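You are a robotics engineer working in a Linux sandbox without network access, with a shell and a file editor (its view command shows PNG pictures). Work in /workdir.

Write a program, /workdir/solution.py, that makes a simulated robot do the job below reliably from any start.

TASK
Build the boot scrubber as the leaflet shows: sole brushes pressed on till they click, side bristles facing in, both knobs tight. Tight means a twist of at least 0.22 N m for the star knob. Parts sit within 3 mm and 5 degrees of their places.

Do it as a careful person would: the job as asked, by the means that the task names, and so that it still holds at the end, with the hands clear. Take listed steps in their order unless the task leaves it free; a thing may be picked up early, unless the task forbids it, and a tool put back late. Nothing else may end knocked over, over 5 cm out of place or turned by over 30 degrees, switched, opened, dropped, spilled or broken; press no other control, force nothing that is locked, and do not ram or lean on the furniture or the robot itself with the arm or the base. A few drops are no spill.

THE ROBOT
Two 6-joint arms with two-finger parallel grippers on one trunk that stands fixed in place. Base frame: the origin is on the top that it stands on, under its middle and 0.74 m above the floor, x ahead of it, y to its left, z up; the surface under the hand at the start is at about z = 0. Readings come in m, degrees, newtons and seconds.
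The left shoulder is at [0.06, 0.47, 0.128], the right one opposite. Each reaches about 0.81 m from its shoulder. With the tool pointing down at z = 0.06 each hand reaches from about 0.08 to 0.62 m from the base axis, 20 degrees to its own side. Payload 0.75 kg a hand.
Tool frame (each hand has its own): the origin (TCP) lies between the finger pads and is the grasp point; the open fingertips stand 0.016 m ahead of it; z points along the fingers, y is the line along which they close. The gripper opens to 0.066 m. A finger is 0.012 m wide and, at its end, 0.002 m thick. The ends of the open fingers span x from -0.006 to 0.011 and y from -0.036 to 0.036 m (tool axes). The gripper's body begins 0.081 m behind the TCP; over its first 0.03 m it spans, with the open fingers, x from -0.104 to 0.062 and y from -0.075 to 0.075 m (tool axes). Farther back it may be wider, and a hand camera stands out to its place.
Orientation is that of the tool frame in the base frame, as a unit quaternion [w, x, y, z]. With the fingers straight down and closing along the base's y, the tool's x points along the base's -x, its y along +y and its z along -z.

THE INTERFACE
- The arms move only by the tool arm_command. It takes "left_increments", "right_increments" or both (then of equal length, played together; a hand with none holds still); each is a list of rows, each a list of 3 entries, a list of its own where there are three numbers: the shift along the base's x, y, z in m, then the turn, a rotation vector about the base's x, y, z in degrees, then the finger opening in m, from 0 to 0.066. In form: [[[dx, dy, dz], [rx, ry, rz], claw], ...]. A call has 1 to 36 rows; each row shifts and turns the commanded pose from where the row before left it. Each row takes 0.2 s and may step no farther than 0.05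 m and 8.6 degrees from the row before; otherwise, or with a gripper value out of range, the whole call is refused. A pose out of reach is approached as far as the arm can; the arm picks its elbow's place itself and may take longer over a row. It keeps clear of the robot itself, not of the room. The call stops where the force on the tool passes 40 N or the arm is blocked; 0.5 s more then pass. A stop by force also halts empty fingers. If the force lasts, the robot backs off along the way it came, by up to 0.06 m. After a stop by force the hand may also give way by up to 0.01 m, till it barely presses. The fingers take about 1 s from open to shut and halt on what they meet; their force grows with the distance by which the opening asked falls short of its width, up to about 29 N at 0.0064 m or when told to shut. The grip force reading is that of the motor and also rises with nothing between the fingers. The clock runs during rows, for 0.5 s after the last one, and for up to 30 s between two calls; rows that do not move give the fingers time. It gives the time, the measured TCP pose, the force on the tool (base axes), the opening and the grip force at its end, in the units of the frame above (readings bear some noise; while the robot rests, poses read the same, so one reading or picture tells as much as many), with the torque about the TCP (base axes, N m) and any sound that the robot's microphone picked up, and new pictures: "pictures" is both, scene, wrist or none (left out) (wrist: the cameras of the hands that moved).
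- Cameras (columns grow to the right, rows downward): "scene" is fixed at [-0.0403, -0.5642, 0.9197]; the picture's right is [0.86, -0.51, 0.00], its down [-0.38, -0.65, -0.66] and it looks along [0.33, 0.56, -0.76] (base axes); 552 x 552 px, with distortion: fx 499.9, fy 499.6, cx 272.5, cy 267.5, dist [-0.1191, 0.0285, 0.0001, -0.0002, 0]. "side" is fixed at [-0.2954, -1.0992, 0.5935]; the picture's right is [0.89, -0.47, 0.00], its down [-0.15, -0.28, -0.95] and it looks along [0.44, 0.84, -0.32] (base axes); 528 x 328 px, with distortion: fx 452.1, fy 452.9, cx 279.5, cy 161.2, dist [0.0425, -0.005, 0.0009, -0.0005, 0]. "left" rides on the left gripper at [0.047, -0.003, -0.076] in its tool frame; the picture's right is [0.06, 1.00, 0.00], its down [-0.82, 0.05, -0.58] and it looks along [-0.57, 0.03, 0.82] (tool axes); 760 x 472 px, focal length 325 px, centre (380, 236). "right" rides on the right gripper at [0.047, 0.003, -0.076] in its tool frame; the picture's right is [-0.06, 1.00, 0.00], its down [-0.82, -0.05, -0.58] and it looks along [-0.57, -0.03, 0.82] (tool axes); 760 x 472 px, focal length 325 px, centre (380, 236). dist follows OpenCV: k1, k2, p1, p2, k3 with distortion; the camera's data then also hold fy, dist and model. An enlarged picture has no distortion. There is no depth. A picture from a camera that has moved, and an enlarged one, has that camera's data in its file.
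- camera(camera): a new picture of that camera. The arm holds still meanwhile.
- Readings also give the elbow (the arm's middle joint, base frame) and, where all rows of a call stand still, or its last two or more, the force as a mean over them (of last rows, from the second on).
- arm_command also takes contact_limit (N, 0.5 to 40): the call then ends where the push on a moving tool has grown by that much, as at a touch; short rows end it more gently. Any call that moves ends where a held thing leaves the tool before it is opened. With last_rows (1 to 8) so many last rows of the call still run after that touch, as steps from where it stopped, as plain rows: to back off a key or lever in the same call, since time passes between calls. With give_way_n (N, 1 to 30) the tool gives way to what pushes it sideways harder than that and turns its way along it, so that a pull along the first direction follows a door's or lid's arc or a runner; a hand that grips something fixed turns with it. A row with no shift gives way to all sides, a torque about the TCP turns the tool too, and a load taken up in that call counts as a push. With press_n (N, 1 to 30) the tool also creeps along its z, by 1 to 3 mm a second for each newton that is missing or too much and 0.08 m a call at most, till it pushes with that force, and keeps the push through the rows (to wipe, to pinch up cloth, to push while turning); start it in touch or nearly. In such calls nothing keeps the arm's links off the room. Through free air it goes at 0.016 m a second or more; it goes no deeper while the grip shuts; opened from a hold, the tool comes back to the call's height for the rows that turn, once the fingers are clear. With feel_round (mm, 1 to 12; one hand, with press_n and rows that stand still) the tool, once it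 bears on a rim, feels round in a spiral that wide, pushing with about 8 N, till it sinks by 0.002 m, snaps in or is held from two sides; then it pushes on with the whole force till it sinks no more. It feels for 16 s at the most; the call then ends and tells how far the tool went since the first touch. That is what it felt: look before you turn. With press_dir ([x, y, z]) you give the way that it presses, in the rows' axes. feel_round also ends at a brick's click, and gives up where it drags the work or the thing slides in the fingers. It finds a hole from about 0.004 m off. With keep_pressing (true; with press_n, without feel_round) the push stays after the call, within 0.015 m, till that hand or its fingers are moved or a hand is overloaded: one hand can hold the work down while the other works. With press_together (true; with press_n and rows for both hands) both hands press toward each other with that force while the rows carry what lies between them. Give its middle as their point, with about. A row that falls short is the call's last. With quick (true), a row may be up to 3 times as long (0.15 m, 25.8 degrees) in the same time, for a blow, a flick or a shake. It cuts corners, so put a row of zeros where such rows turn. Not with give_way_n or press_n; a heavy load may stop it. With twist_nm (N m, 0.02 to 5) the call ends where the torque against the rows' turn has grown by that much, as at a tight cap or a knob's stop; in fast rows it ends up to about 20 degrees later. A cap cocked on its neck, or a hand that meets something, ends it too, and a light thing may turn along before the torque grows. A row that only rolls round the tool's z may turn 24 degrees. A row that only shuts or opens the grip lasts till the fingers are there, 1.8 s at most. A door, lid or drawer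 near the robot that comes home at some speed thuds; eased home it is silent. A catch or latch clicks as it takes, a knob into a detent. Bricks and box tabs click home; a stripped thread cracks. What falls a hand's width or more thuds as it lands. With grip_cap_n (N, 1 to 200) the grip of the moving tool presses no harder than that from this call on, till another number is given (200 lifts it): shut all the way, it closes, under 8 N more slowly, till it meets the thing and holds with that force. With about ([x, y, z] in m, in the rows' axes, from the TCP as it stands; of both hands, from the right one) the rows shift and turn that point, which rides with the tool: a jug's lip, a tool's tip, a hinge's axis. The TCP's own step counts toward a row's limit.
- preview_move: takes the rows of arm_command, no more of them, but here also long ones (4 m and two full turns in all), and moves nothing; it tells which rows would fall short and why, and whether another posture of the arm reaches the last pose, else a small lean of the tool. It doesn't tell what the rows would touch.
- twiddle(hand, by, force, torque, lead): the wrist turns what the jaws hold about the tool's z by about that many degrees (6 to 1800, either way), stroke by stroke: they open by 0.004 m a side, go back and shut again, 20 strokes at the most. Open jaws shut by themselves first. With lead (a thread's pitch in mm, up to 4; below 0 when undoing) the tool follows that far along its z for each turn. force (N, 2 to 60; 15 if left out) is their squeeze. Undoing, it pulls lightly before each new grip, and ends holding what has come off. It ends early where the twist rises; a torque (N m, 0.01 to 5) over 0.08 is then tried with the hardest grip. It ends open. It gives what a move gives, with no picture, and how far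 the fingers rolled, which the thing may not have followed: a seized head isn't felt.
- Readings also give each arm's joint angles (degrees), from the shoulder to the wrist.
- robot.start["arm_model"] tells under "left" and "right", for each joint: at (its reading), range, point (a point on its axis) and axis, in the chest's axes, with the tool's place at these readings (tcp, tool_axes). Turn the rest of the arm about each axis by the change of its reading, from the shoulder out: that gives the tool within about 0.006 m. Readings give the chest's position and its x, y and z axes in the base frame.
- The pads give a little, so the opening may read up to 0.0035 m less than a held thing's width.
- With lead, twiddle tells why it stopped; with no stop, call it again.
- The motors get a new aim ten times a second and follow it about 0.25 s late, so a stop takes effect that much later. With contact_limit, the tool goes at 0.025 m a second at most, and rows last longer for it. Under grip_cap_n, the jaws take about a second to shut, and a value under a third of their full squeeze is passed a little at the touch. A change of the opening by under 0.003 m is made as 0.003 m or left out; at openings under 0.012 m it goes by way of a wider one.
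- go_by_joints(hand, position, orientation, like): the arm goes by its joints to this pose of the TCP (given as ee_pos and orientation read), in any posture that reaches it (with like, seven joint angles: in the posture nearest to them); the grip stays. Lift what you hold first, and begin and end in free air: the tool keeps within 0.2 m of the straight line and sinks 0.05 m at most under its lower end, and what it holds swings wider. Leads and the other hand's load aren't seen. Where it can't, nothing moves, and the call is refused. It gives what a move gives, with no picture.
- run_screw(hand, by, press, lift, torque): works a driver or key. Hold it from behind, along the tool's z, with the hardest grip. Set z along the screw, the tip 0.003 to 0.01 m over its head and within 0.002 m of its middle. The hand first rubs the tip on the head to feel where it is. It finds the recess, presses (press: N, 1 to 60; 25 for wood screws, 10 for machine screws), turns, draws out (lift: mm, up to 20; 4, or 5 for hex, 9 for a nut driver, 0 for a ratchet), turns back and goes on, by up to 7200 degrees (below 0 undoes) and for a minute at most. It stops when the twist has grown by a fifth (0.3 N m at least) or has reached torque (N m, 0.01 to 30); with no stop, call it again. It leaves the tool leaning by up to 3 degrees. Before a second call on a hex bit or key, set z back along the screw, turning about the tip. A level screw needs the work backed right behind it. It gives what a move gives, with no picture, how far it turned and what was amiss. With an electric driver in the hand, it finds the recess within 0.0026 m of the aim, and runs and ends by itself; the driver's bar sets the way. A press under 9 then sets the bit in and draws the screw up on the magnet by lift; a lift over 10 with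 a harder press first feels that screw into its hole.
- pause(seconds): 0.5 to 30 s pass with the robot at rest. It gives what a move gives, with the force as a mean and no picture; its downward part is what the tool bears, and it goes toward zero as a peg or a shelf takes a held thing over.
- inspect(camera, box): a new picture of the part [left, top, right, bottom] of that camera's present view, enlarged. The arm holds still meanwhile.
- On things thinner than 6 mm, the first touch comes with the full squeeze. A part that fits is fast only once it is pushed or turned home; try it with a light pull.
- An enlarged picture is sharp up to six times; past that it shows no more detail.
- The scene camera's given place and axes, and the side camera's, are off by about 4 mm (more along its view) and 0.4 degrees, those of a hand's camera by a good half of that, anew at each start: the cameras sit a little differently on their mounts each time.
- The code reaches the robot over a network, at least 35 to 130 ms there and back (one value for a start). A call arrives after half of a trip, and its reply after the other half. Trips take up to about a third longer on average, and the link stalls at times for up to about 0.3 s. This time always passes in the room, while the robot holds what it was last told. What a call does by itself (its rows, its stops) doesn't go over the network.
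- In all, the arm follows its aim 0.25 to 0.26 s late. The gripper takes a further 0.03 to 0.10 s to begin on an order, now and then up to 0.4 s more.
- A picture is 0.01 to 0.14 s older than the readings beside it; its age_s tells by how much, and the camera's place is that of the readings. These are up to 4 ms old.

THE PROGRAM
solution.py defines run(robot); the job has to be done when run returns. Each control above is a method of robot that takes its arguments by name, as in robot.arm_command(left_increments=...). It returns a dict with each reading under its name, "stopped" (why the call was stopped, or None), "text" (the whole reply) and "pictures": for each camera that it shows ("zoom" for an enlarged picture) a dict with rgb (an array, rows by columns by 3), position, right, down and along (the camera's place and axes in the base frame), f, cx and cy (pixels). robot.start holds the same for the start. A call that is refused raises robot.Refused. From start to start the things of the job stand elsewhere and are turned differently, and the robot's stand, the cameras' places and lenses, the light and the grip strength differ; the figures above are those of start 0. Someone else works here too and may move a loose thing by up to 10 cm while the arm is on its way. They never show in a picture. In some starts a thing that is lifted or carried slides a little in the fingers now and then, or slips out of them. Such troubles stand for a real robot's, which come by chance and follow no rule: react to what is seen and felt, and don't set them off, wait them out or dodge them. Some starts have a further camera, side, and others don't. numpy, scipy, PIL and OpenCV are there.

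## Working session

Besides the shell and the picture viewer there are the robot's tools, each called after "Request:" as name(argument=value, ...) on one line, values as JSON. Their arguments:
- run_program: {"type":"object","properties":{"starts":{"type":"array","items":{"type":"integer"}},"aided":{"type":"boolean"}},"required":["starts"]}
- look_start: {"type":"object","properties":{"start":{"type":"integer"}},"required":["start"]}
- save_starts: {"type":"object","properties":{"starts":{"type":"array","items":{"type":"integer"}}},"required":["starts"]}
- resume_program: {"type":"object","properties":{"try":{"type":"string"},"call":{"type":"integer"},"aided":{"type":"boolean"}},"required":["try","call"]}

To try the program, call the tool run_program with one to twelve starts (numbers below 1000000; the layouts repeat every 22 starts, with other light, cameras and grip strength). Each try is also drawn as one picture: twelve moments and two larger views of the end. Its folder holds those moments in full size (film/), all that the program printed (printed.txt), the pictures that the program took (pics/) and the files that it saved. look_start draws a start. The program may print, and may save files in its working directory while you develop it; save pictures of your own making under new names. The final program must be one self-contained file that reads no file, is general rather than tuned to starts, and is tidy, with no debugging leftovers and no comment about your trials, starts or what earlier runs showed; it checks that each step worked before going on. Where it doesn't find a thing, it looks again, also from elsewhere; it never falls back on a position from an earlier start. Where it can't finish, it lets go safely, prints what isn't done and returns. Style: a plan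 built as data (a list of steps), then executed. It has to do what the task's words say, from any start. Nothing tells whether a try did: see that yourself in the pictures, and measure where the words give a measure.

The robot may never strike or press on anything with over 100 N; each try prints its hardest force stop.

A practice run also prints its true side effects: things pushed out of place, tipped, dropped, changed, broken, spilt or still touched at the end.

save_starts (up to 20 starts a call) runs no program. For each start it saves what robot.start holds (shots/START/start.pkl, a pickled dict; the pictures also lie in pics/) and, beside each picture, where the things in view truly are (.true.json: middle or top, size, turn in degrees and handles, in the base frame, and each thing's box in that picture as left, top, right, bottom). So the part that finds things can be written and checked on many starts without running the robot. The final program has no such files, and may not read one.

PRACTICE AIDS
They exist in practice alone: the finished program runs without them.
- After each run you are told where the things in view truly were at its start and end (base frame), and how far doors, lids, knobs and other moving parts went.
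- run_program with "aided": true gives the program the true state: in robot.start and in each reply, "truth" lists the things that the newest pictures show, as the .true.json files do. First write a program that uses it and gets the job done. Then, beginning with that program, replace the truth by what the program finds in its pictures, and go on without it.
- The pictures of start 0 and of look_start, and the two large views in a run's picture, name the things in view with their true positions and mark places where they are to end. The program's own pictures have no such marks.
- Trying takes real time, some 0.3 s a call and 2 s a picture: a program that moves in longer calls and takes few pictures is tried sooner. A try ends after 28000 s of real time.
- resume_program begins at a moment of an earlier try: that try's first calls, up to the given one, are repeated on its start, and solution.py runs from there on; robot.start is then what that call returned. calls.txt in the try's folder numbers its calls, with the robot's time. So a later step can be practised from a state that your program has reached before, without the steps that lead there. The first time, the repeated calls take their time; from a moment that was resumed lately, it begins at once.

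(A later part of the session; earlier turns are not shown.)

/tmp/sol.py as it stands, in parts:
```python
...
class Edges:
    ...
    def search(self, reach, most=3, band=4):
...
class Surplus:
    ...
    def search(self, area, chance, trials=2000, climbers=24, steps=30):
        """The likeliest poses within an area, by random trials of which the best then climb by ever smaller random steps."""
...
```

```bash
cd /workdir; sed -n 150,330p src/b_vision.py; cat tmp/t94.py; cat tmp/ed.py; cat tmp/mk.sh; cat tmp/stub_full.py; cat tmp/sm.sh
```

```text
def ramp(value, low, high):
    return np.clip((value - low) / (high - low), 0, 1)


def camera_pose(picture):
    axes = np.stack([picture["right"], picture["down"], picture["along"]], 1)
    return pose(picture["position"], Rotation.from_matrix(axes).as_matrix())


def table_colour(picture):
    """The colour that a camera gives the bare table: that of the brighter, nearly grey spots in the middle of the top."""
    view = View(picture, camera_pose(picture), np.ones(3), None)
    pixels = view.project(grid((0.14, 0.5), (-0.27, 0.55), 0.005))
    colours = pick(cv2.blur(np.float32(view.rgb), (5, 5)), pixels[view.shows(pixels)]) + 4
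    grey = colours[(np.abs(np.log(colours / colours[:, 1:2])) < 0.28).all(1) & (colours[:, 1] > 50)]
    return np.median(grey[grey[:, 1] >= np.median(grey[:, 1])], axis=0) * (0.995, 1, 1.012)


class View:
    """A picture with its camera's pose, and for each pixel how well it suits each paint."""

    def __init__(self, picture, camera, white, slack):
        self.camera, self.rgb, self.slack = camera, picture["rgb"], slack
        self.f, self.centre = picture["f"], np.array([picture["cx"], picture["cy"]]) - 0.5
        self.size = np.array(self.rgb.shape[1::-1])
        self.blind = np.zeros(self.rgb.shape[:2], np.float32)
        light = (self.rgb.astype(np.float32) + 4) / np.float32(white)
        self.tone = cv2.GaussianBlur(light, (0, 0), 0.7)
        red, green, blue = cv2.split(np.log(cv2.GaussianBlur(light, (0, 0), 1.0)))
        a, b = red - green, blue - green
        hue, strength = np.degrees(np.arctan2(-b, a)) % 360, np.hypot(a, b)

        def hued(low, high, least):
            return ramp(hue, low - 4, low + 4) * ramp(hue, high + 4, high - 4) * ramp(strength, least / 2, least * 1.5)

        black = ramp(green, -0.6, -0.85) * ramp(a - b + 0.42 * (green + 0.85), 0.04, -0.04) * ramp(strength, 0.46, 0.32)
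        yellow = hued(70, 98, 0.32) * (1 - black)
        wood = ramp(a - b, 0.08, 0.18) * ramp(a, -0.02, 0.03) * (1 - yellow) * (1 - black)
        steel = ramp(a - b, 0.2, 0.08) * ramp(strength, 0.36, 0.2) * ramp(green, -1.5, -1.0)
        shine = ramp(b - a, 0.02, 0.08) * ramp(strength, 0.3, 0.2) * ramp(green, -0.8, -0.5)
        sheen = ramp(b - a, 0.04, 0.1) * ramp(strength, 0.3, 0.2) * ramp(green, -0.15, -0.35)
        dent = cv2.morphologyEx(green, cv2.MORPH_BLACKHAT, np.ones((int(0.07 * self.f) | 1,) * 2))
        self.paints = [hued(130, 188, 0.2), wood, yellow, hued(212, 275, 0.36), black, steel, shine,
                       ramp(dent, 0.25, 0.55), np.minimum(steel + wood, 1), np.maximum(black, sheen)]

    def render(self, things):
        """The depth and the paint that these things would have at each pixel."""
        columns, rows = (np.arange(1.5, size, 4) for size in self.size)
        rays = self.rays(np.stack(np.meshgrid(columns, rows), -1)).reshape(-1, 3)
        return [cv2.resize(np.float32(image).reshape(len(rows), -1), tuple(self.size.tolist()), interpolation=cv2.INTER_NEAREST)
                for image in cast(things, self.camera[:3, 3], rays)]

    def without(self, things, margin=4):
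        """The same view, blind where these things are."""
        other, hit = copy.copy(self), np.float32(np.isfinite(self.render(things)[0]))
        other.blind = np.maximum(self.blind, cv2.dilate(hit, np.ones((2 * margin + 1,) * 2)))
        return other

    def seen_from(self, camera, slack=None):
        other = copy.copy(self)
        other.camera, other.slack = camera, slack or self.slack
        return other

    def project(self, points, camera=None):
        local = carry(inv(self.camera if camera is None else camera), points)
        return self.f * local[..., :2] / np.maximum(local[..., 2:], 1e-3) + self.centre

    def rays(self, pixels):
        flat = (np.asarray(pixels, float) - self.centre) / self.f
        return np.concatenate([flat, np.ones(flat.shape[:-1] + (1,))], -1) @ self.camera[:3, :3].T

    def shows(self, pixels):
        inside = ((pixels > 2) & (pixels < self.size - 3)).all(-1)
        return inside & (pick(self.blind, pixels) < 0.5)


def pick(image, pixels, border=cv2.BORDER_REPLICATE):
    """The image's values at these pixels."""
    flat = np.asarray(pixels, np.float32).reshape(-1, 2)
    padded = np.vstack([flat, np.zeros((-len(flat) % 512 + 512, 2), np.float32)]).reshape(-1, 512, 2)
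    values = cv2.remap(image, padded, None, cv2.INTER_LINEAR, borderMode=border)
    return values.reshape((-1,) + image.shape[2:])[:len(flat)].reshape(pixels.shape[:-1] + image.shape[2:])


# ---------------------------------------------------------------- fitting shapes to pictures

class Edges:
    """The edges of a shape that a view should show, each with the likeliest edges found across it."""

    def __init__(self, view, shape, place, others=(), reach=8):
        self.view, eye = view, view.camera[:3, 3]
        points, steps, left, right, sharp, paint, ragged = shape.outline
        to_eye = carry(inv(place), eye) - points
        sees_left, sees_right = (left * to_eye).sum(1) > 0, (right * to_eye).sum(1) > 0
        depth, pixels = (carry(place, points) - eye) @ view.camera[:3, 2], view.project(carry(place, points))
        along = view.project(carry(place, points + steps)) - pixels
        outward = view.project(carry(place, points + 0.5 * MM * unit(left + right))) - pixels
        normals = unit(along) @ [[0, 1], [-1, 0]]
        normals *= np.sign((outward * normals).sum(1))[:, None]
        index = np.flatnonzero(((sees_left ^ sees_right) | (sees_left & sees_right & sharp)) & (depth > 0.01) &
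                               view.shows(pixels + 3 * normals) & view.shows(pixels - 3 * normals))
        rays = view.rays(np.vstack([pixels[index] + side * normals[index] for side in (0, -1, 1)]))
        sight, seen = (v.reshape(3, -1) for v in cast([(shape, place), *others], eye, rays))
        keep = (sight[0] > depth[index] - 0.5 * MM) & (seen[1] == paint[index])
        keep &= (ragged[index] < FUZZY) | (seen[1] != seen[2])
        self.index, self.inner, self.outer = index[keep], seen[1][keep], seen[2][keep]
        self.points, self.pixels, self.normals = points[self.index], pixels[self.index], normals[self.index]
        self.fuzzy = (ragged[self.index] >= FUZZY) & (self.inner != BLACK)
        self.ragged = (ragged * view.f / depth)[self.index]
        self.share = np.minimum(1.0, np.linalg.norm(along[self.index], axis=1) / 6)
        self.search(reach)

    def search(self, reach, most=3, band=4):
        view, count = self.view, len(self.index)
        self.found, self.score = np.zeros((count, most)), np.zeros((count, most))
        if not count:
            return
        places = np.arange(-reach - band, reach + band + 1)
        lines = self.pixels[:, None] + places[:, None] * self.normals[:, None]
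        side = (self.normals @ [[0, 1], [-1, 0]])[:, None]
        tone = sum(pick(view.tone, lines + k * side) for k in (-2, -1, 0, 1, 2)) / 5
        suits = np.zeros(lines.shape[:2])
        for paint in np.unique(self.inner):
            own = self.inner == paint
            suits[own] = sum(pick(view.paints[paint], lines[own] + k * side[own]) for k in (-3, 0, 3)) / 3
        fading = np.maximum(-np.gradient(cv2.GaussianBlur(suits, (7, 1), 1.5), axis=1), 0)
        slope = np.where(self.fuzzy[:, None], fading, np.linalg.norm(np.gradient(tone, axis=1), axis=2))
        contrast = slope / np.where(self.fuzzy[:, None], 1.0, tone.mean(2) + 0.25)
        total, k = np.cumsum(suits, axis=1), np.arange(band + 1, len(places) - band)
        inside, outside = (total[:, k - 2] - total[:, k - band - 1]) / (band - 1), (total[:, k + band] - total[:, k + 1]) / (band - 1)
        alike = (self.inner == self.outer)[:, None]
        gate = np.where(alike, 0.5 * np.minimum(inside, outside), np.maximum(inside - outside, 0.25 * inside))
        peak = (slope[:, k] >= slope[:, k - 1]) & (slope[:, k] > slope[:, k + 1])
        score = peak * gate * ramp(contrast[:, k], 0.015, 0.09) * view.shows(lines[:, k])
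        bend = slope[:, k - 1] - 2 * slope[:, k] + slope[:, k + 1]
        exact = places[k] + (slope[:, k - 1] - slope[:, k + 1]) / (2 * np.minimum(bend, -1e-9)) * peak
        best = np.argsort(-score, axis=1)[:, :most]
        self.found, self.score = np.take_along_axis(exact, best, 1), np.take_along_axis(score, best, 1)

    def moved(self, place, camera=None):
        """How far each edge point has moved across its edge, in pixels, with the thing and camera at these poses."""
        return ((self.view.project(carry(place, self.points), camera) - self.pixels) * self.normals).sum(1)

    def slopes(self, place, camera):
        """How those distances grow with small steps of the thing (six columns) and of the camera (six more)."""
        points = carry(place, self.points)
        local = carry(inv(camera), points)
        flat = (self.normals * local[:, :2]).sum(1) / local[:, 2]
        way = (np.c_[self.normals, -flat] * self.view.f / local[:, 2:]) @ camera[:3, :3].T
        return np.c_[way, np.cross(points - place[:3, 3], way), -way, -np.cross(points - camera[:3, 3], way)]

    def pull(self, moved, blur):
        """Each point's distance from the edge that it probably belongs to, its weight, and how well it matches."""
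        spread = np.hypot(blur, self.ragged)[:, None]
        gap = self.found - moved[:, None]
        like = self.score * np.exp(-0.5 * (gap / spread) ** 2)
        match = like.sum(1)
        return (like * gap).sum(1) / (match + 1e-9), self.share * match / (match + 0.1) / spread[:, 0] ** 2, match


class Fit:
    """The pose of a shape that best suits some views, each of whose cameras may be off by its slack.

    doubt: how far the guess may be off, in mm and degrees, along the given axes; reaches: how far to look for edges, in mm.
    """

    def __init__(self, shape, guess, views, doubt, others=(), reaches=(10, 5, 2.5, 1.2), axes=np.eye(4)):
        self.place, self.cameras = guess, [v.camera for v in views]
        firmness = np.diag(np.concatenate([spread(*doubt)] + [spread(*v.slack) for v in views]) ** -2)
        both = np.kron(np.eye(2), axes[:3, :3])
        firmness[:6, :6] = both @ firmness[:6, :6] @ both.T
        for reach in reaches:
            spans = [int(np.clip(reach * MM * v.f / np.linalg.norm(c[:3, 3] - guess[:3, 3]), 3, 40))
                     for v, c in zip(views, self.cameras)]
            self.edges = [Edges(v.seen_from(c), shape, self.place, others, span) for v, c, span in zip(views, self.cameras, spans)]
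            for blur in np.geomspace(0.5, 0.125, 5):
                away = np.concatenate([offset(self.place, guess)] + [offset(c, v.camera) for c, v in zip(self.cameras, views)])
                normal, drive, matches = firmness.copy(), -firmness @ away, []
                for k, (edges, camera) in enumerate(zip(self.edges, self.cameras)):
                    gap, weight, match = edges.pull(edges.moved(self.place, camera), max(blur * spans[k], 0.6))
                    weight = weight * np.where((edges.inner == edges.outer) & (reach > 6), 0.1, 1.0)
import sys,time,re,glob; sys.path.insert(0,'/workdir/tmp')
from dev import *
import dev,io
def setup(d,k):
    L=read_log('/workdir/runs/'+d)
    class R:
        start=[x[2] for x in L[1:k+1] if 'left_ee_pos' in x[2]][-1]
        def preview_move(**k): return dict(text='')
        def camera(camera): return unpack(R.cur)
        def inspect(**k): return unpack(R.cur)
    b,m=restore(Fitter,R,d,k)
    def at_call(i):
        for a in b.arms.values(): a.absorb([x[2] for x in L[1:i+1] if a.side+'_ee_pos' in x[2]][-1])
        R.cur=L[i][2]; STATE['n']=i
    return L,b,at_call
if __name__=='__main__':
  for d in sys.argv[1:]:
    T=open('/workdir/runs/'+d+'/dbg.txt').read()
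    for k,n,old in re.findall(r'(\d+):\d+ KEPT \d seat step\n(?:.*\n)*?(\d+):\d+ measure (.*)',T):
        k,n=int(k),int(n); L,b,at_call=setup(d,k); a=b.last_move.arm; t,hold=a.load
        at_call(n-1); v=b.hand_view(a); at_call(n); dev.LOG=io.StringIO()
        try: f,p=b.measure(t,a.tool@hold,[v],IN_HAND_DOUBT,a.tool,(),[a.tool@s@hold for s in SLIDES])
        except Setback: pass
        o=dev.LOG.getvalue()
        if 'wider' in o: print(d,t.kind.name,old[old.index(']')+1:],'\n   ',o.split('\n')[0],'->',o[o.index(']',o.index('measure'))+1:].strip(),flush=True)
V='/workdir/src/b_vision.py'; P='/workdir/src/c_parts.py'; K='/workdir/src/d_kin.py'; A='/workdir/src/e_arm.py'; B='/workdir/src/f_bench.py'; W='/workdir/src/g_work.py'; J='/workdir/src/h_job.py'
def sub(f,a,b):
    s=open(f).read(); assert s.count(a)==1,(f,a,s.count(a)); open(f,'w').write(s.replace(a,b))
def span(f,a,b,new):
    """replace from the start of a up to the start of b"""
    s=open(f).read(); assert s.count(a)==1,(f,a,s.count(a)); i=s.index(a); j=s.index(b,i+1) if b else len(s); open(f,'w').write(s[:i]+new+s[j:])
#!/bin/bash
# mk.sh dir call last [extra]
python - "$@" <<'P'
import sys
d,n,last=sys.argv[1:4]; e=sys.argv[4] if len(sys.argv)>4 else 'pass'
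open('/workdir/solution.py','w').write(open('/workdir/tmp/stub_resume.py').read().replace('DIR',d).replace('CALL',n).replace('LAST',last).replace('EXTRA',e))
P
import sys; sys.path.insert(0,'/workdir/tmp')
from dev import *
import lib
_co=Fitter.carry_out
def co(self,step):
    keep(self,step=PLAN.index(step)); _co(self,step)
Fitter.carry_out=co
def run(robot): guarded(lib.run,robot)
#!/bin/bash
# one-line-per-event summary of runs
for d in /workdir/runs/$1_*; do echo "== $(basename $d) $(tail -1 $d/dbg.txt)"; grep -E "SETBACK|trouble|Trace|Error|noway|REFUSED" $d/dbg.txt | sed 's/stopped in row [0-9]* (\(left\|right\) hand): //g; s/; the commanded pose.*//g' | cut -c1-110 | head -${2:-8}; done
```

```bash
cd /workdir; ls runs | tail -8; grep -n -E "measure|SEAT|SETBACK|KEPT|lifted|started" runs/052_start139/dbg.txt | cut -c1-220 | tail -70
```

```text
051_start125
051_start126
051_start129
052_start130
052_start131
052_start132
052_start139
052_start147
540:450:1031 SEAT mud bar 0.828 [-0.53 -0.78 0.38 -0.51 0.11 0.12]
541:450:1031 KEPT 4 step
555:464:1060 lifted 0.0536 [0.60 -0.40 -3.80]
556:464:1060 KEPT 4 seat step
559:470:1070 measure (0.811 0.709 0.744) [0.32 -3.38 0.31 -0.00 -0.01 -0.10] (0.888 0.805) [0.40 -0.54 -3.20 -0.55 0.13 0.32]
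569:487:1120 measure (0.649 0.855 0.774) [-1.05 -2.36 -0.39 0.20 -0.05 0.04] (0.781 0.904 0.855) [0.39 -0.10 0.15 2.68 -0.80 -0.33]
570:487:1120 SEAT side brush 0.868 [-0.70 1.79 1.05 -0.21 -0.32 0.17]
571:487:1120 KEPT 5 step
584:502:1149 lifted 0.0536 [0.00 -0.40 -3.10]
585:502:1149 KEPT 5 seat step
588:504:1151    ! arm_command stopped in row 5 (right hand): the held thing left the tool; the commanded pose is now the measured one stopped in row 5 (right hand): the held thing left the tool; the commanded pose is now
589:504:1151 trouble the right arm was stopped: stopped in row 5 (right hand): the held thing left the tool; the commanded pose is now the measured one
590:504:1151 SETBACK the part isn't held as it should be
592:509:1165 KEPT 5 step
664:537:1232 lifted 0.0536 [-0.20 -0.20 -2.50]
665:537:1232 KEPT 5 seat step
668:543:1242 measure (0 0.69 0.184) [0.70 -2.48 -0.98 0.04 0.02 0.03] (0.903 0.938) [0.75 -0.70 -2.19 0.08 -0.73 0.00]
671:548:1256    ! arm_command stopped in row 3 (right hand): it sank and bears again, or is held from two sides; the commanded pose is now the measured one the right tool went since the first touch: [-0.0001, 0.0003, -0.
681:562:1288 measure (0.00801 0.706 0.0846) [3.54 1.49 -1.37 0.13 -0.00 -0.03] (0.913 0.938) [-0.37 -0.67 -2.01 0.01 -0.89 -0.22]
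684:567:1307    ! arm_command stopped in row 3 (right hand): it sank and bears again, or is held from two sides; the commanded pose is now the measured one the right tool went since the first touch: [-0.003, -0.0076, -0.
688:575:1316 measure (0 0.713 0.00819) [-0.55 1.86 -0.68 0.17 0.06 0.06] (0.922 0.938) [-0.47 0.96 -0.37 -0.46 3.99 0.19]
691:580:1335    ! arm_command stopped in row 3 (right hand): it sank and bears again, or is held from two sides; the commanded pose is now the measured one the right tool went since the first touch: [0.0004, -0.0065, -0.
695:588:1345 measure (0 0.693 0.0202) [3.10 1.39 -0.80 0.13 0.01 0.01] (0.892 0.939) [0.86 -0.81 -0.88 0.04 2.94 0.24]
702:601:1369 measure (0.269 0.663 0.0165) [3.06 0.50 -0.51 0.12 0.03 0.02] (0.899 0.941) [0.25 -0.42 -0.40 -0.21 2.76 0.19]
705:606:1386    ! arm_command stopped in row 3 (right hand): it sank and bears again, or is held from two sides; the commanded pose is now the measured one the right tool went since the first touch: [-0.0025, 0.0065, -0.
707:607:1387 SETBACK the side brush wouldn't go on
714:620:1422 KEPT 5 step
753:647:1486 lifted 0.0536 [0.60 -0.30 -3.70]
754:647:1486 KEPT 5 seat step
757:653:1496 measure (0 0.693 0.191) [0.70 -2.13 -1.47 -0.03 0.03 0.05] (0.91 0.94) [0.19 -0.57 -1.54 -0.79 -0.41 0.15]
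760:658:1514    ! arm_command stopped in row 3 (right hand): it sank and bears again, or is held from two sides; the commanded pose is now the measured one the right tool went since the first touch: [-0.001, -0.0046, -0.
768:673:1559 measure (0.79 0.899 0.774) [-1.56 -5.39 -0.54 -0.07 0.09 -0.13] (0.818 0.893 0.901) [0.05 1.93 -0.46 4.76 0.44 -0.50]
769:673:1559 SEAT side brush 0.892 [-0.11 1.17 1.27 -0.30 0.07 -0.32]
770:673:1559 KEPT 6 step
787:687:1586 lifted 0.0344 [-0.30 -0.70 -2.20]
788:687:1586 KEPT 6 seat step
790:693:1593 measure (0.858 0.764 0.859) [-2.27 -4.07 0.53 -0.05 0.20 -0.01] (0.847 0.709) [1.36 0.05 -0.49 0.28 0.75 0.06]
793:698:1602 started 40 [1.04 0.55 7.16 -0.48 -0.29 -39.5] [-0.60 2.90 5.70] 0.0343
796:710:1631 measure (0.597 0.891 0.824) [-2.38 -4.79 -0.23 -0.09 0.03 0.03] (0.809 0.857 0.843) [-0.61 -0.73 -0.57 -0.96 0.11 -0.04]
797:710:1631 SEAT star knob 0.897 [-1.41 0.04 7.06 -0.51 0.10 20.4]
807:716:1645 KEPT arm
827:762:1822    ! arm_command stopped in row 13 (left hand): the torque grew by the amount asked; the commanded pose is now the measured one stopped in row 13 (left hand): the torque grew by the amount asked; the command
836:776:1853 measure (0.893 0.623 0.819) [-2.20 -4.25 -0.54 0.01 0.08 0.00] (0.758 0.567 0.774) [0.17 0.27 -7.10 1.04 0.15 3.57]
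837:776:1853 SEAT star knob 0.757 [-0.12 0.58 0.47 0.03 -0.38 -12.4]
838:776:1853 KEPT 7 step
855:790:1874 lifted 0.0344 [-0.30 0.70 -2.90]
856:790:1874 KEPT 7 seat step
858:796:1880 measure (0.839 0.752 0.847) [-2.46 -6.40 0.78 -0.15 0.02 -0.10] (0.81 0.653) [2.18 -0.07 1.93 0.85 5.11 0.27]
861:801:1891 started 40 [1.30 -0.72 6.12 3.40 0.39 -38.7] [1.80 0.70 10.3] 0.128
865:812:1918 measure (0.125 0.56 0.772) [-1.66 -1.52 -0.81 -0.00 -0.02 0.02] (0.656 0.775 0.776) [1.69 1.48 2.25 3.05 -0.54 -0.41]
866:812:1918 SEAT star knob 0.787 [0.61 5.28 10.1 -0.01 0.07 20.4]
867:812:1918 SETBACK the star knob isn't in its place
868:812:1918 KEPT 7 step
878:839:1974 lifted 0.0344 [5.70 3.90 -27.4]
879:839:1974 KEPT 7 seat step
910:864:2001 SETBACK the star knob wouldn't go on
913:874:2021 KEPT 7 step
923:901:2082 lifted 0.0356 [4.40 5.30 -30.0]
924:901:2082 KEPT 7 seat step
955:926:2111 SETBACK the star knob wouldn't go on
958:933:2126 KEPT 7 step
963:936:2126 SETBACK the frame wasn't found
964:936:2126 KEPT 7 step
969:939:2126 SETBACK the frame wasn't found
970:939:2126 KEPT 7 step
975:942:2126 SETBACK the frame wasn't found
976:942:2126 KEPT 7 step
981:945:2126 SETBACK the frame wasn't found
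982:945:2126 KEPT 7 step
987:948:2126 SETBACK the frame wasn't found
```

```bash
cd /workdir; ls runs/052_start139 | head -80 | tr '\n' ' '; sed -n 665,769p runs/052_start139/dbg.txt | cut -c1-200 | grep -v -E "cand|seek|in step|route" | head -70; cat tmp/dev.py
```

```text
calls.txt dbg.txt film film.png k056.pkl k106.pkl k130.pkl k179.pkl k215.pkl k285.pkl k291.pkl k341.pkl k347.pkl k375.pkl k408.pkl k423.pkl k450.pkl k464.pkl k487.pkl k502.pkl k509.pkl k537.pkl k620.pkl k647.pkl k673.pkl k687.pkl k716.pkl k776.pkl k790.pkl k812.pkl k839.pkl k874.pkl k901.pkl k933.pkl k936.pkl k939.pkl k942.pkl k945.pkl log.pkl pics printed.txt s078_yello.jpg s080_pre.jpg s099_yello.jpg s101_pre.jpg s112_hover.jpg s130_hover.jpg s152_black.jpg s154_pre.jpg s172_black.jpg s174_pre.jpg s185_hover.jpg s215_hover.jpg s237_black.jpg s260_pre.jpg s278_black.jpg s280_pre.jpg s312_black.jpg s315_pre.jpg s334_black.jpg s336_pre.jpg s368_black.jpg s370_pre.jpg s381_hover.jpg s408_hover.jpg s415_mudb.jpg s418_pre.jpg s429_hover.jpg s450_hover.jpg s457_side.jpg s459_pre.jpg s470_hover.jpg s487_hover.jpg s495_side.jpg s497_pre.jpg s530_side.jpg s532_pre.jpg s543_hover.jpg s562_hover.jpg s575_hover.jpg 537:1232 KEPT 5 seat step
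538:1232 frame 0.73 [-0.38 -0.14 -0.03 0.01 -0.03 0.03]
543:1242 measure (0 0.69 0.184) [0.70 -2.48 -0.98 0.04 0.02 0.03] (0.903 0.938) [0.75 -0.70 -2.19 0.08 -0.73 0.00]
546:1247 over [-0.51 0.52 66.0 0.01 0.11 0.15]
547:1248 lower 55.2 [-1.13 -0.02 63.8 0.83 -0.07 0.24] [1.30 3.10 4.10] 0.0536
548:1256    ! arm_command stopped in row 3 (right hand): it sank and bears again, or is held from two sides; the commanded pose is now the measured one the right tool went since the first touch: [-0.0
548:1256 felt [-0.92 0.17 51.3 2.78 -0.23 0.13] [-0.20 -1.30 -0.40] 0.0536
549:1260 slid 6 0 [-1.22 -0.04 50.7 2.78 -0.09 0.31] [-0.30 -3.10 -0.70] 0.0536
550:1264 slid 6 0 [-1.02 0.16 50.1 2.29 0.36 0.83] [0.20 -3.70 8.40] 0.0536
551:1268 slid 8 0.7 [-0.73 0.04 49.2 2.29 0.83 1.04] [0.40 -2.90 8.20] 0.0536
552:1272 slid 8 1.3 [-0.52 0.04 46.6 1.72 1.10 0.82] [0.60 -2.30 4.40] 0.0536
553:1277 slid 12 1.3 [-1.29 -1.42 15.0 0.34 1.23 0.58] [0.60 0.00 5.00] 0.0536
554:1279 eased [-1.29 -1.52 14.9 0.26 1.32 0.42] [-0.80 -0.30 4.30]
556:1282 frame 0.646 [-0.14 -0.07 -0.03 0.00 -0.05 0.08]
562:1288 measure (0.00801 0.706 0.0846) [3.54 1.49 -1.37 0.13 -0.00 -0.03] (0.913 0.938) [-0.37 -0.67 -2.01 0.01 -0.89 -0.22]
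565:1294 over [-0.64 0.46 67.9 0.06 -0.07 -0.18]
566:1296 lower 55.2 [-0.17 0.82 65.5 0.96 -0.01 0.01] [0.90 4.10 7.30] 0.0536
567:1307    ! arm_command stopped in row 3 (right hand): it sank and bears again, or is held from two sides; the commanded pose is now the measured one the right tool went since the first touch: [-0.0
567:1307 felt [-3.29 -6.72 3.52 4.38 -0.63 -0.28] [0.20 -2.00 5.50] 0.0536
569:1310 frame 0.63 [0.17 0.08 -0.02 -0.00 -0.03 0.00]
575:1316 measure (0 0.713 0.00819) [-0.55 1.86 -0.68 0.17 0.06 0.06] (0.922 0.938) [-0.47 0.96 -0.37 -0.46 3.99 0.19]
578:1321 over [-0.41 0.20 68.0 0.04 -0.09 -0.02]
579:1323 lower 55.2 [-0.44 0.07 65.3 0.94 -0.18 0.00] [0.70 4.30 4.10] 0.0536
580:1335    ! arm_command stopped in row 3 (right hand): it sank and bears again, or is held from two sides; the commanded pose is now the measured one the right tool went since the first touch: [0.00
580:1335 felt [-0.38 -6.34 3.34 4.39 0.31 -1.00] [0.90 1.50 1.80] 0.0536
582:1338 frame 0.604 [0.04 -0.14 -0.02 0.00 -0.02 0.00]
588:1345 measure (0 0.693 0.0202) [3.10 1.39 -0.80 0.13 0.01 0.01] (0.892 0.939) [0.86 -0.81 -0.88 0.04 2.94 0.24]
591:1350 over [1.04 -0.11 66.0 0.17 0.09 -0.32]
592:1352 lower 55.2 [0.80 0.68 66.0 1.31 -0.13 0.00] [1.20 0.80 10.1] 0.0536
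593:1361    ! arm_command None the right tool went since the first touch: [0.0075, -0.0071, -0.0004] (the right tool went since the first touch)
593:1361 felt [8.26 -6.27 65.4 1.70 -0.13 -0.47] [2.00 6.80 7.60] 0.0536
595:1363 frame 0.653 [0.28 0.17 -0.02 -0.01 0.01 -0.01]
601:1369 measure (0.269 0.663 0.0165) [3.06 0.50 -0.51 0.12 0.03 0.02] (0.899 0.941) [0.25 -0.42 -0.40 -0.21 2.76 0.19]
604:1375 over [0.73 -0.48 67.2 0.05 -0.04 -0.38]
605:1376 lower 55.2 [0.68 0.71 65.5 1.12 -0.13 -0.37] [0.50 -0.10 11.1] 0.0536
606:1386    ! arm_command stopped in row 3 (right hand): it sank and bears again, or is held from two sides; the commanded pose is now the measured one the right tool went since the first touch: [-0.0
606:1386 felt [-1.57 7.20 60.5 1.62 0.45 0.07] [-0.50 -1.20 -0.40] 0.0536
607:1387 SETBACK the side brush wouldn't go on
612:1402 set 2 [-0.30 0.86 2.71 0.16 0.07 0.12] [-2.50 1.10 3.60]
613:1403 set -2 [-0.41 0.86 1.81 0.29 0.03 0.03] [-4.30 0.40 15.0]
615:1406 let go <295.6 -86.0 33.2|y-35.6 t1.4> [0.20 -1.30 -0.90] 0
620:1422 KEPT 5 step
621:1422 frame 0.689 [0.72 0.84 -0.04 0.04 0.05 -0.08]
635:1456 stock board 0.981 2.13
640:1471 ground 0 [6.21 6.33 6.33 6.33] <297.2 -84.9 31.7|y-35.5 t0.5>
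640:1471 plan side brush 56 1.4 right <16.0 -1.0 17.9|y180.0 t168.0> <117.2 79.5 84.4|y90.0 t0.2> 0.066 0.065
642:1476 pre <296.5 -84.5 32.1|y-35.4 t0.6> (0.962 0.96 0.908) [-0.72 0.45 0.44 0.05 0.08 0.07]
645:1482 at grip [-0.34 -1.02 -2.16 -4.75 2.02 3.64] [0.20 -0.60 0.80]
646:1483 shut 0.0536 0.054 [0.00 -0.60 1.60] [-0.59 -0.68 2.08 0.32 -0.08 -0.15]
647:1486 lifted 0.0536 [0.60 -0.30 -3.70]
647:1486 KEPT 5 seat step
648:1486 frame 0.693 [-0.69 -0.48 -0.03 0.00 0.01 0.02]
653:1496 measure (0 0.693 0.191) [0.70 -2.13 -1.47 -0.03 0.03 0.05] (0.91 0.94) [0.19 -0.57 -1.54 -0.79 -0.41 0.15]
656:1500 over [-1.01 -0.41 65.7 0.12 -0.22 0.05]
657:1502 lower 55.2 [-0.43 0.57 65.0 0.76 -0.06 0.08] [0.50 6.10 4.20] 0.0536
658:1514    ! arm_command stopped in row 3 (right hand): it sank and bears again, or is held from two sides; the commanded pose is now the measured one the right tool went since the first touch: [-0.0
658:1514 felt [-1.58 -3.74 2.57 4.12 0.23 -0.11] [0.30 1.30 1.20] 0.0536
659:1518 slid 6 0 [-1.60 -3.45 2.56 4.44 0.22 -0.10] [-0.40 -4.10 8.40] 0.0536
660:1522 slid 6 0 [-1.60 -3.45 2.56 4.44 0.22 -0.10] [-0.70 -3.00 6.50] 0.0536
661:1527 slid 8 0.7 [-2.12 -3.45 2.45 4.94 0.21 -0.01] [-0.40 1.70 5.20] 0.0536
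662:1529 eased [-1.93 -3.76 2.53 5.02 0.46 0.01] [0.60 -0.30 0.10]
663:1531 let go <115.2 74.7 85.7|y90.1 t4.9> [0.00 -0.70 -0.20] 0
673:1559 measure (0.79 0.899 0.774) [-1.56 -5.39 -0.54 -0.07 0.09 -0.13] (0.818 0.893 0.901) [0.05 1.93 -0.46 4.76 0.44 -0.50]
673:1559 SEAT side brush 0.892 [-0.11 1.17 1.27 -0.30 0.07 -0.32]
"""dev harness: runs src/* with notes to dbg.txt, records calls"""
import sys,os,time,pickle,traceback; sys.path.insert(0,'/workdir/tmp')
import lib
from lib import *
LOG=open('dbg.txt','w') if '/runs/' in os.getcwd() else sys.stdout
STATE=dict(n=0,t=0,truth={},pics=0)
def fmt(a):
    if isinstance(a,(list,tuple)): return '('+' '.join(map(fmt,a))+')'
    if isinstance(a,np.ndarray) and a.shape==(4,4):
        return '<%.1f %.1f %.1f|y%.1f t%.1f>'%(*(a[:3,3]*1e3),heading(a[:3,1]),np.degrees(np.arccos(np.clip(a[2,2],-1,1))))
    if isinstance(a,np.ndarray): return '['+' '.join('%.2f'%v if abs(v)<10 else '%.1f'%v for v in a.ravel())+']'
    if isinstance(a,(float,np.floating)): return '%.3g'%a
    return str(a)
def note(*a): print('%d:%.0f'%(STATE['n'],STATE['t']),*map(fmt,a),file=LOG,flush=True)
lib.note=note
def e6(a,b): return offset(a,b)*np.r_[[1e3]*3,[57.3]*3]
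lib.e6=e6
def snap(name,views,things,at=None,rad=.1):
    if views and ('/runs/' in os.getcwd() or STATE.get('snap')):
        ims=[draw(v,things) if at is None else crop(v,at,rad if not name.startswith('star') else .04,things,420) for v in views]
        save(('' if '/runs/' in os.getcwd() else '/workdir/tmp/')+'s%03d_%s.jpg'%(STATE['n'],name.replace(' ','')),tile(ims,min(len(views),3)))
lib.snap=snap; lib.fmt=fmt
KINDS={k.name:k for k in vars(lib).values() if isinstance(k,Kind)}
def keep(b,**more):
    """save the bench's knowledge at this call"""
    things=[b.frame,b.board,b.holder,*b.parts]
    d=dict(things=[{k:v for k,v in vars(t).items() if k not in('kind','views')} for t in things],more=more,
           arms=[{**{k:v for k,v in vars(a).items() if k not in('robot','linkage','load','reply')},'load':a.load and (things.index(a.load[0]),a.load[1])} for a in b.arms.values()],
           own={k:v for k,v in vars(b).items() if k not in('robot','arms','left','right','frame','board','holder','parts','last_move','placed','bar_ends','last_overview')},
           placed={PLAN.index(s):things.index(t) for s,t in b.placed.items()})
    m=getattr(b,'last_move',None); d['move']=m and {**vars(m),'arm':m.arm.side}
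    if '/runs/' in os.getcwd(): pickle.dump(d,open('k%03d.pkl'%STATE['n'],'wb'))
    note('KEPT',*[v for v in more.values() if isinstance(v,int)],*more)
lib.keep=keep
def restore(cls,robot,d,n):
    S=pickle.load(open(f'/workdir/runs/{d}/k{n:03d}.pkl','rb'))
    now=robot.start; robot.start=pickle.load(open('/workdir/shots/0/start.pkl','rb')); b=cls(robot); robot.start=now
    things=[b.frame,b.board,b.holder,*b.parts]; STATE['n']=n
    for t,v in zip(things,S['things']): vars(t).update(v)
    for a,v in zip(b.arms.values(),S['arms']):
        vars(a).update(v); a.load=v['load'] and (things[v['load'][0]],v['load'][1])
    vars(b).update(S['own']); b.placed={PLAN[s]:things[t] for s,t in S.get('placed',{}).items()}
    if len(b.room)==3: b.room.append((LEAFLET,pickle.load(open('/workdir/tmp/leaflets.pkl','rb'))[int(d.split('start')[1])%22]))
    if S.get('move'):
        b.last_move=m=Move(*[None]*6); vars(m).update(S['move']); m.arm=b.arms[m.arm]
    for a in b.arms.values(): a.absorb(robot.start) if a.side+'_ee_pos' in robot.start else 0
    return b,S['more']
class Rec:
    def __init__(s,robot): s.r=robot; s.start=robot.start; s.Refused=robot.Refused; s.f=open('log.pkl','wb'); s.put(robot.start)
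    def put(s,x):
        r=x[2] if isinstance(x,tuple) else x
        pics={k:{**p,'rgb':cv2.imencode('.png',p['rgb'],[16,1])[1]} for k,p in (r.get('pictures') or {}).items()}
        r={**r,'pictures':pics}; pickle.dump((*x[:2],r) if isinstance(x,tuple) else r,s.f); s.f.flush()
    def __getattr__(s,n):
        f=getattr(s.r,n)
        def g(**kw):
            r=f(**kw); s.put((n,kw,r)); STATE['n']+=1; STATE['t']=r.get('time',STATE['t']); seen(n,kw,r); return r
        return g
def seen(n,kw,r):
    extra=[l for l in r.get('text','').split('\n') if l and not l.startswith(('left','right','chest','time','truth','picture','stops so far'))] if n not in('inspect','camera') else []
    if extra or r.get('stopped'): note('   !',n,r.get('stopped'),' | '.join(extra)[:500],[k for k in r if not k.startswith(('left','right','chest')) and k not in('time','text','stopped','pictures')])
def read_log(d):
    out=[]
    with open(d+'/log.pkl','rb') as f:
        while True:
            try: x=pickle.load(f)
            except EOFError: break
            out.append(x)
    return out
def unpack(r): return {**r,'pictures':{k:{**p,'rgb':cv2.imdecode(p['rgb'],1)} for k,p in r['pictures'].items()}}
class End(BaseException): pass
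class Replay:
    class Refused(Exception): pass
    def __init__(s,d,stop=10**9,strict=True): s.log=read_log(d); s.start=unpack(s.log[0]); s.stop=stop; STATE['n']=0
    def __getattr__(s,n):
        def g(**kw):
            STATE['n']+=1
            if STATE['n']>=min(len(s.log),s.stop+1): raise End('end of log')
            m,k,r=s.log[STATE['n']]
            if m!=n: raise End('diverged at %d: %s vs %s'%(STATE['n'],n,m))
            STATE['t']=r.get('time',STATE['t']); seen(n,kw,r); return unpack(r)
        return g
def guarded(f,robot):
    t0=time.time()
    try: f(Rec(robot))
    except Exception: note(traceback.format_exc()[-700:]); print("CRASH",traceback.format_exc()[-90:])
    note('real',time.time()-t0,'cpu',time.process_time())
# ---- record views and searches for offline regression
REC=dict(f=open('seeks.pkl','wb') if '/runs/' in os.getcwd() else None)
def put(x):
    if REC['f']: pickle.dump(x,REC['f']); REC['f'].flush()
_init=View.__init__
def _vinit(self,picture,camera,white,slack): _init(self,picture,camera,white,slack); self.white=white; self.n=STATE['n']
View.__init__=_vinit
_masked=Bench.masked
def _m(self,view,margin):
    v=_masked(self,view,margin); put(('view',v.n,dict(png=cv2.imencode('.png',v.rgb,[16,1])[1],f=v.f,cx=v.centre[0]+.5,cy=v.centre[1]+.5,camera=v.camera,blind=np.packbits(v.blind>.5),slack=v.slack,white=v.white))); return v
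Bench.masked=_m
def allthings(b): return [b.frame,b.board,b.holder,*b.parts]
_seek=Bench.seek
def _s(self,thing,views,*a):
    before=[(t.place,t.seat) for t in allthings(self)]; r=_seek(self,thing,views,*a)
    put(('seek',STATE['n'],dict(thing=allthings(self).index(thing),views=[v.n for v in views],args=a,before=before,after=thing.place))); return r
Bench.seek=_s
class Seeks:
    def __init__(s,d):
        s.raw={}; s.seeks=[]; s.cache={}
        with open(f'/workdir/runs/{d}/seeks.pkl','rb') as f:
            while True:
                try: k,n,x=pickle.load(f)
                except EOFError: break
                if k=='view': s.raw[n]=x
                else: s.seeks.append({**x,'n':n})
    def view(s,n):
        if n not in s.cache:
            d=s.raw[n]; rgb=cv2.imdecode(d['png'],1); v=View({**d,'rgb':rgb},d['camera'],d['white'],d['slack']); v.n=n
            v.blind=np.unpackbits(d['blind'])[:rgb.size//3].reshape(rgb.shape[:2]).astype(np.float32); s.cache[n]=v
        return s.cache[n]
    def bench(s,k):
        class R: start=pickle.load(open('/workdir/shots/0/start.pkl','rb'))
        b=Fitter(R)
        for t,(p,seat) in zip(allthings(b),k['before']): t.place,t.seat=p,seat
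        b.room.append((LEAFLET,pickle.load(open('/workdir/tmp/leaflets.pkl','rb'))[0]))
        return b,allthings(b)[k['thing']],[s.view(n) for n in k['views']]
```

```bash
cd /workdir; python - <<'E'
import cv2,numpy as np
ims=[cv2.imread(f'runs/052_start139/{n}') for n in ('s543_hover.jpg','s812_hover.jpg')]
print([i.shape for i in ims])
w=1400
ims=[cv2.resize(i,(w,int(i.shape[0]*w/i.shape[1]))) for i in ims]
cv2.imwrite('tmp/v.png',np.vstack(ims))
E
sed -n 330,360p src/b_vision.py
```

```text
[(552, 1520, 3), (552, 2280, 3)]
                    weight = weight * np.where((edges.inner == edges.outer) & (reach > 6), 0.1, 1.0)
                    slopes, own = edges.slopes(self.place, camera), np.r_[0:6, 6 * k + 6:6 * k + 12]
                    normal[np.ix_(own, own)] += slopes.T @ (weight[:, None] * slopes)
                    drive[own] += slopes.T @ (weight * gap)
                    matches.append(ramp(match, 0.03, 0.4))
                step = np.linalg.solve(normal, drive).reshape(-1, 6)
                self.place = nudged(self.place, step[0])
                self.cameras = [nudged(c, s) for c, s in zip(self.cameras, step[1:])]
        self.covariance = np.linalg.inv(normal)[:6, :6]
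        shares = [e.share * (e.inner != e.outer) for e in self.edges]
        self.qualities = [share @ match / (share.sum() + 5) for share, match in zip(shares, matches)]
        self.quality = np.concatenate(shares) @ np.concatenate(matches) / (np.concatenate(shares).sum() + 5)


def spread(mm, degrees):
    """Six standard deviations from one or three in mm and one or three in degrees."""
    return np.r_[np.broadcast_to(mm, 3) * MM, np.radians(np.broadcast_to(degrees, 3))]


def cover(shape, poses, spots, views, halo=None):
    """For each pose shifted by each spot, the area that the views show in the shape's own paints, less that in others.

    With a halo (a distance), a paint counts for less where there is more of it around.
    """
    scores, (points, areas, paints) = np.zeros((len(poses), len(spots))), shape.skin
    for view in views:
        to_eye = view.camera[:3, 3] - spots - poses[0][:3, 3]
        local_spots, proofs = np.float32(carry(inv(view.camera), spots)), {}
        for paint in set(paints):
            most = {WOOD: 1 if halo else 0.1, STEEL: 0.1, GLOSS: 0, HOLE: 0, SHINE: 3}.get(paint, 1)
            proof = np.minimum((4 if paint == SHINE else 2) * view.paints[paint] - 1, most)
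```

View /workdir/tmp/v.png

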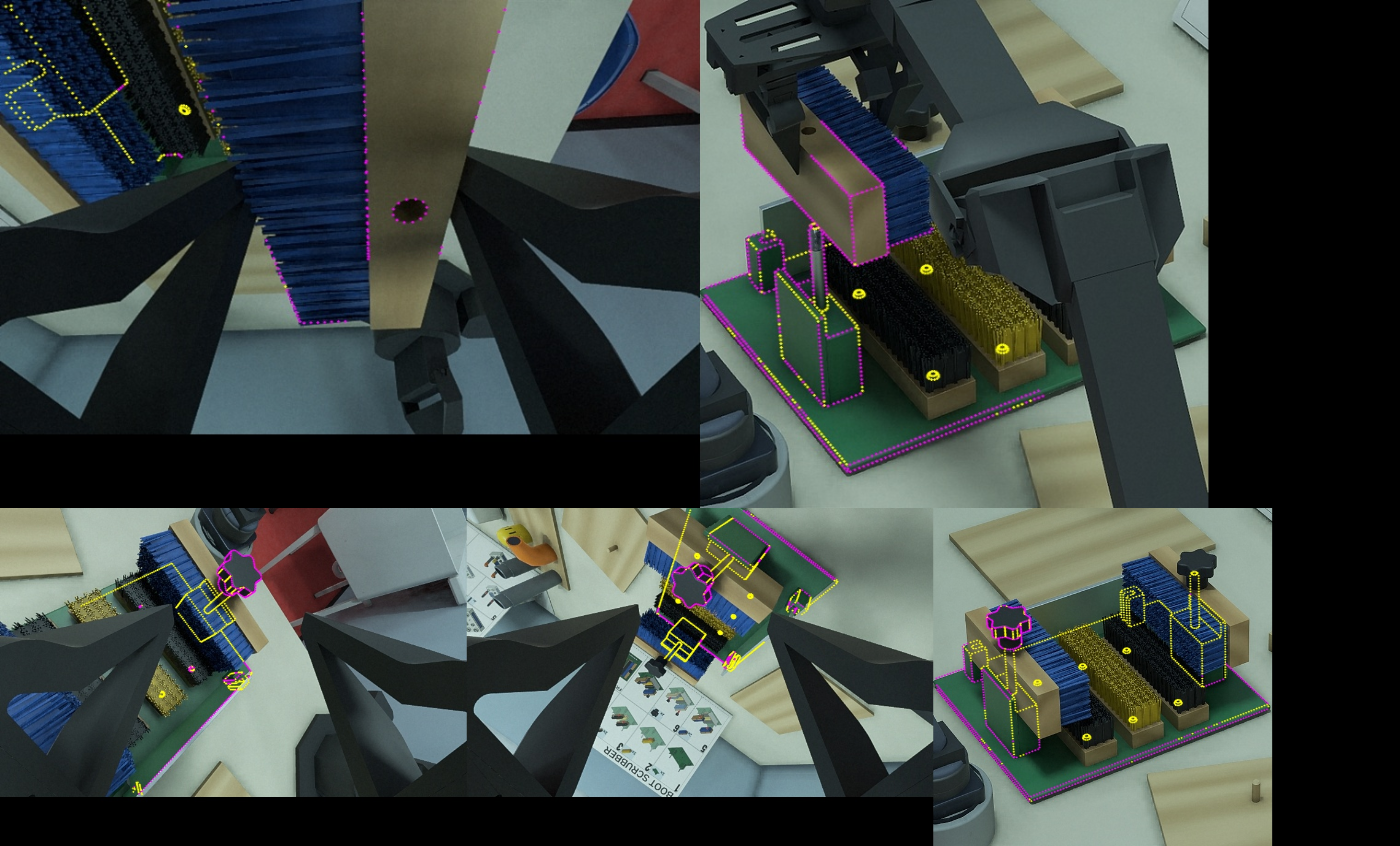

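```bash
cd /workdir; grep -h " lifted " runs/04[4-9]_*/dbg.txt runs/05*/dbg.txt | python -c "
import sys,re,numpy as np
F=np.array([[float(v) for v in re.search(r'\[(.*)\]',l).group(1).split()] for l in sys.stdin])
print(len(F),np.percentile(F[:,2],[0,1,2,5,25,50,75,100]))"
grep -h " shut " runs/04[4-9]_*/dbg.txt runs/05*/dbg.txt | python -c "
import sys,re,numpy as np
F=np.array([[float(v) for v in re.search(r'\[(.*?)\]',l).group(1).split()] for l in sys.stdin])
print(len(F),np.percentile(F[:,2],[0,5,25,50,75,95,99,100]))"
grep -h "   ! " runs/04*/dbg.txt runs/05*/dbg.txt | sed 's/^[0-9:]* *! //; s/row [0-9]*//g; s/left\|right//g; s/[0-9.]\+/N/g' | cut -c1-110 | sort | uniq -c | sort -rn | head -20
grep -h "SEAT star" runs/04[4-9]_*/dbg.txt runs/05*/dbg.txt | python -c "
import sys,re,numpy as np
F=np.array([[float(v) for v in re.search(r'\[(.*?)\]',l).group(1).split()] for l in sys.stdin])
for name,S in (('pre',F[F[:,2]>4]),('post',F[F[:,2]<=4])):
  print(name,len(S),'side',np.percentile(np.hypot(S[:,0],S[:,1]),[50,90,98,100]).round(1),'z',np.percentile(S[:,2],[0,50,90,98,100]).round(1),'tilt',np.percentile(np.hypot(S[:,3],S[:,4]),[50,90,100]).round(1))"
grep -h "SEAT" runs/04[4-9]_*/dbg.txt runs/05*/dbg.txt | grep -v star | python -c "
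import sys,re,numpy as np
S=np.array([[float(v) for v in re.search(r'\[(.*?)\]',l).group(1).split()] for l in sys.stdin])
print(len(S),'side',np.percentile(np.hypot(S[:,0],S[:,1]),[50,90,98,100]).round(1),'z',np.percentile(S[:,2],[0,50,90,98,100]).round(1),'tilt',np.percentile(np.linalg.norm(S[:,3:],axis=1),[50,90,100]).round(1))"
```

```text
351 [-30.   -4.3  -4.3  -4.1  -3.5  -3.1  -2.6  -0.1]
417 [-6.4    0.18   3.9    6.     7.9   11.1   12.984 13.6  ]
    488 preview_move None every is in reach (every is in reach)
    113 arm_command None heard: snap (heard)
     72 arm_command stopped in  ( hand): the torque grew by the amount asked; the commanded pose is now the measured o
     42 arm_command None hardest press of base, trunk or arm so far: N N (hardest press of base, trunk or arm so far)
     41 arm_command stopped in  ( hand): it sank and bears again, or is held from two sides; the commanded pose is now
     21 arm_command stopped in  ( hand): the held thing  the tool; the commanded pose is now the measured one stopped 
      9 arm_command stopped in  ( hand): the force on the tool passed its limit at N N (the readings are from after th
      5 arm_command None the  tool went since the first touch: [N, N, -N] (the  tool went since the first touch)
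      5 arm_command None the  tool went since the first touch: [N, -N, -N] (the  tool went since the first touch)
      5 arm_command None heard: snap (heard stops so far)
      4 arm_command None the  upper arm leant on something, up to N N | hardest press of base, trunk or arm so far: N 
      4 arm_command None the  tool went since the first touch: [-N, -N, -N] (the  tool went since the first touch)
      2 go_by_joints None hardest press of base, trunk or arm so far: N N (hardest press of base, trunk or arm so far)
      2 arm_command stopped in  ( hand): the held thing  the tool; the commanded pose is now the measured one heard: t
      2 arm_command None the  tool went since the first touch: [-N, N, -N] (the  tool went since the first touch)
      2 arm_command None heard: pop (heard)
      1 arm_command stopped in  ( hand): the force on the tool changed by as much as was asked; the commanded pose now
      1 arm_command None the  tool went since the first touch: [N, N, -N] (the  tool went since the first touch stops 
      1 arm_command None the  tool went since the first touch: [-N, -N, -N] (the  tool went since the first touch stop
      1 arm_command None heard: snap | hardest press of base, trunk or arm so far: N N (heard hardest press of base, t
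pre 55 side [0.8 1.4 2.1 5.3] z [ 5.5  7.   7.8  8.4 10.1] tilt [0.4 0.9 1.5]
post 54 side [0.6 1.2 1.6 2.9] z [-2.  -0.1  0.7  0.8  1.1] tilt [0.6 1.1 2. ]
175 side [0.7 1.6 2.  3. ] z [-1.5  0.4  1.3  2.2  2.6] tilt [0.6 1.6 3.9]
```

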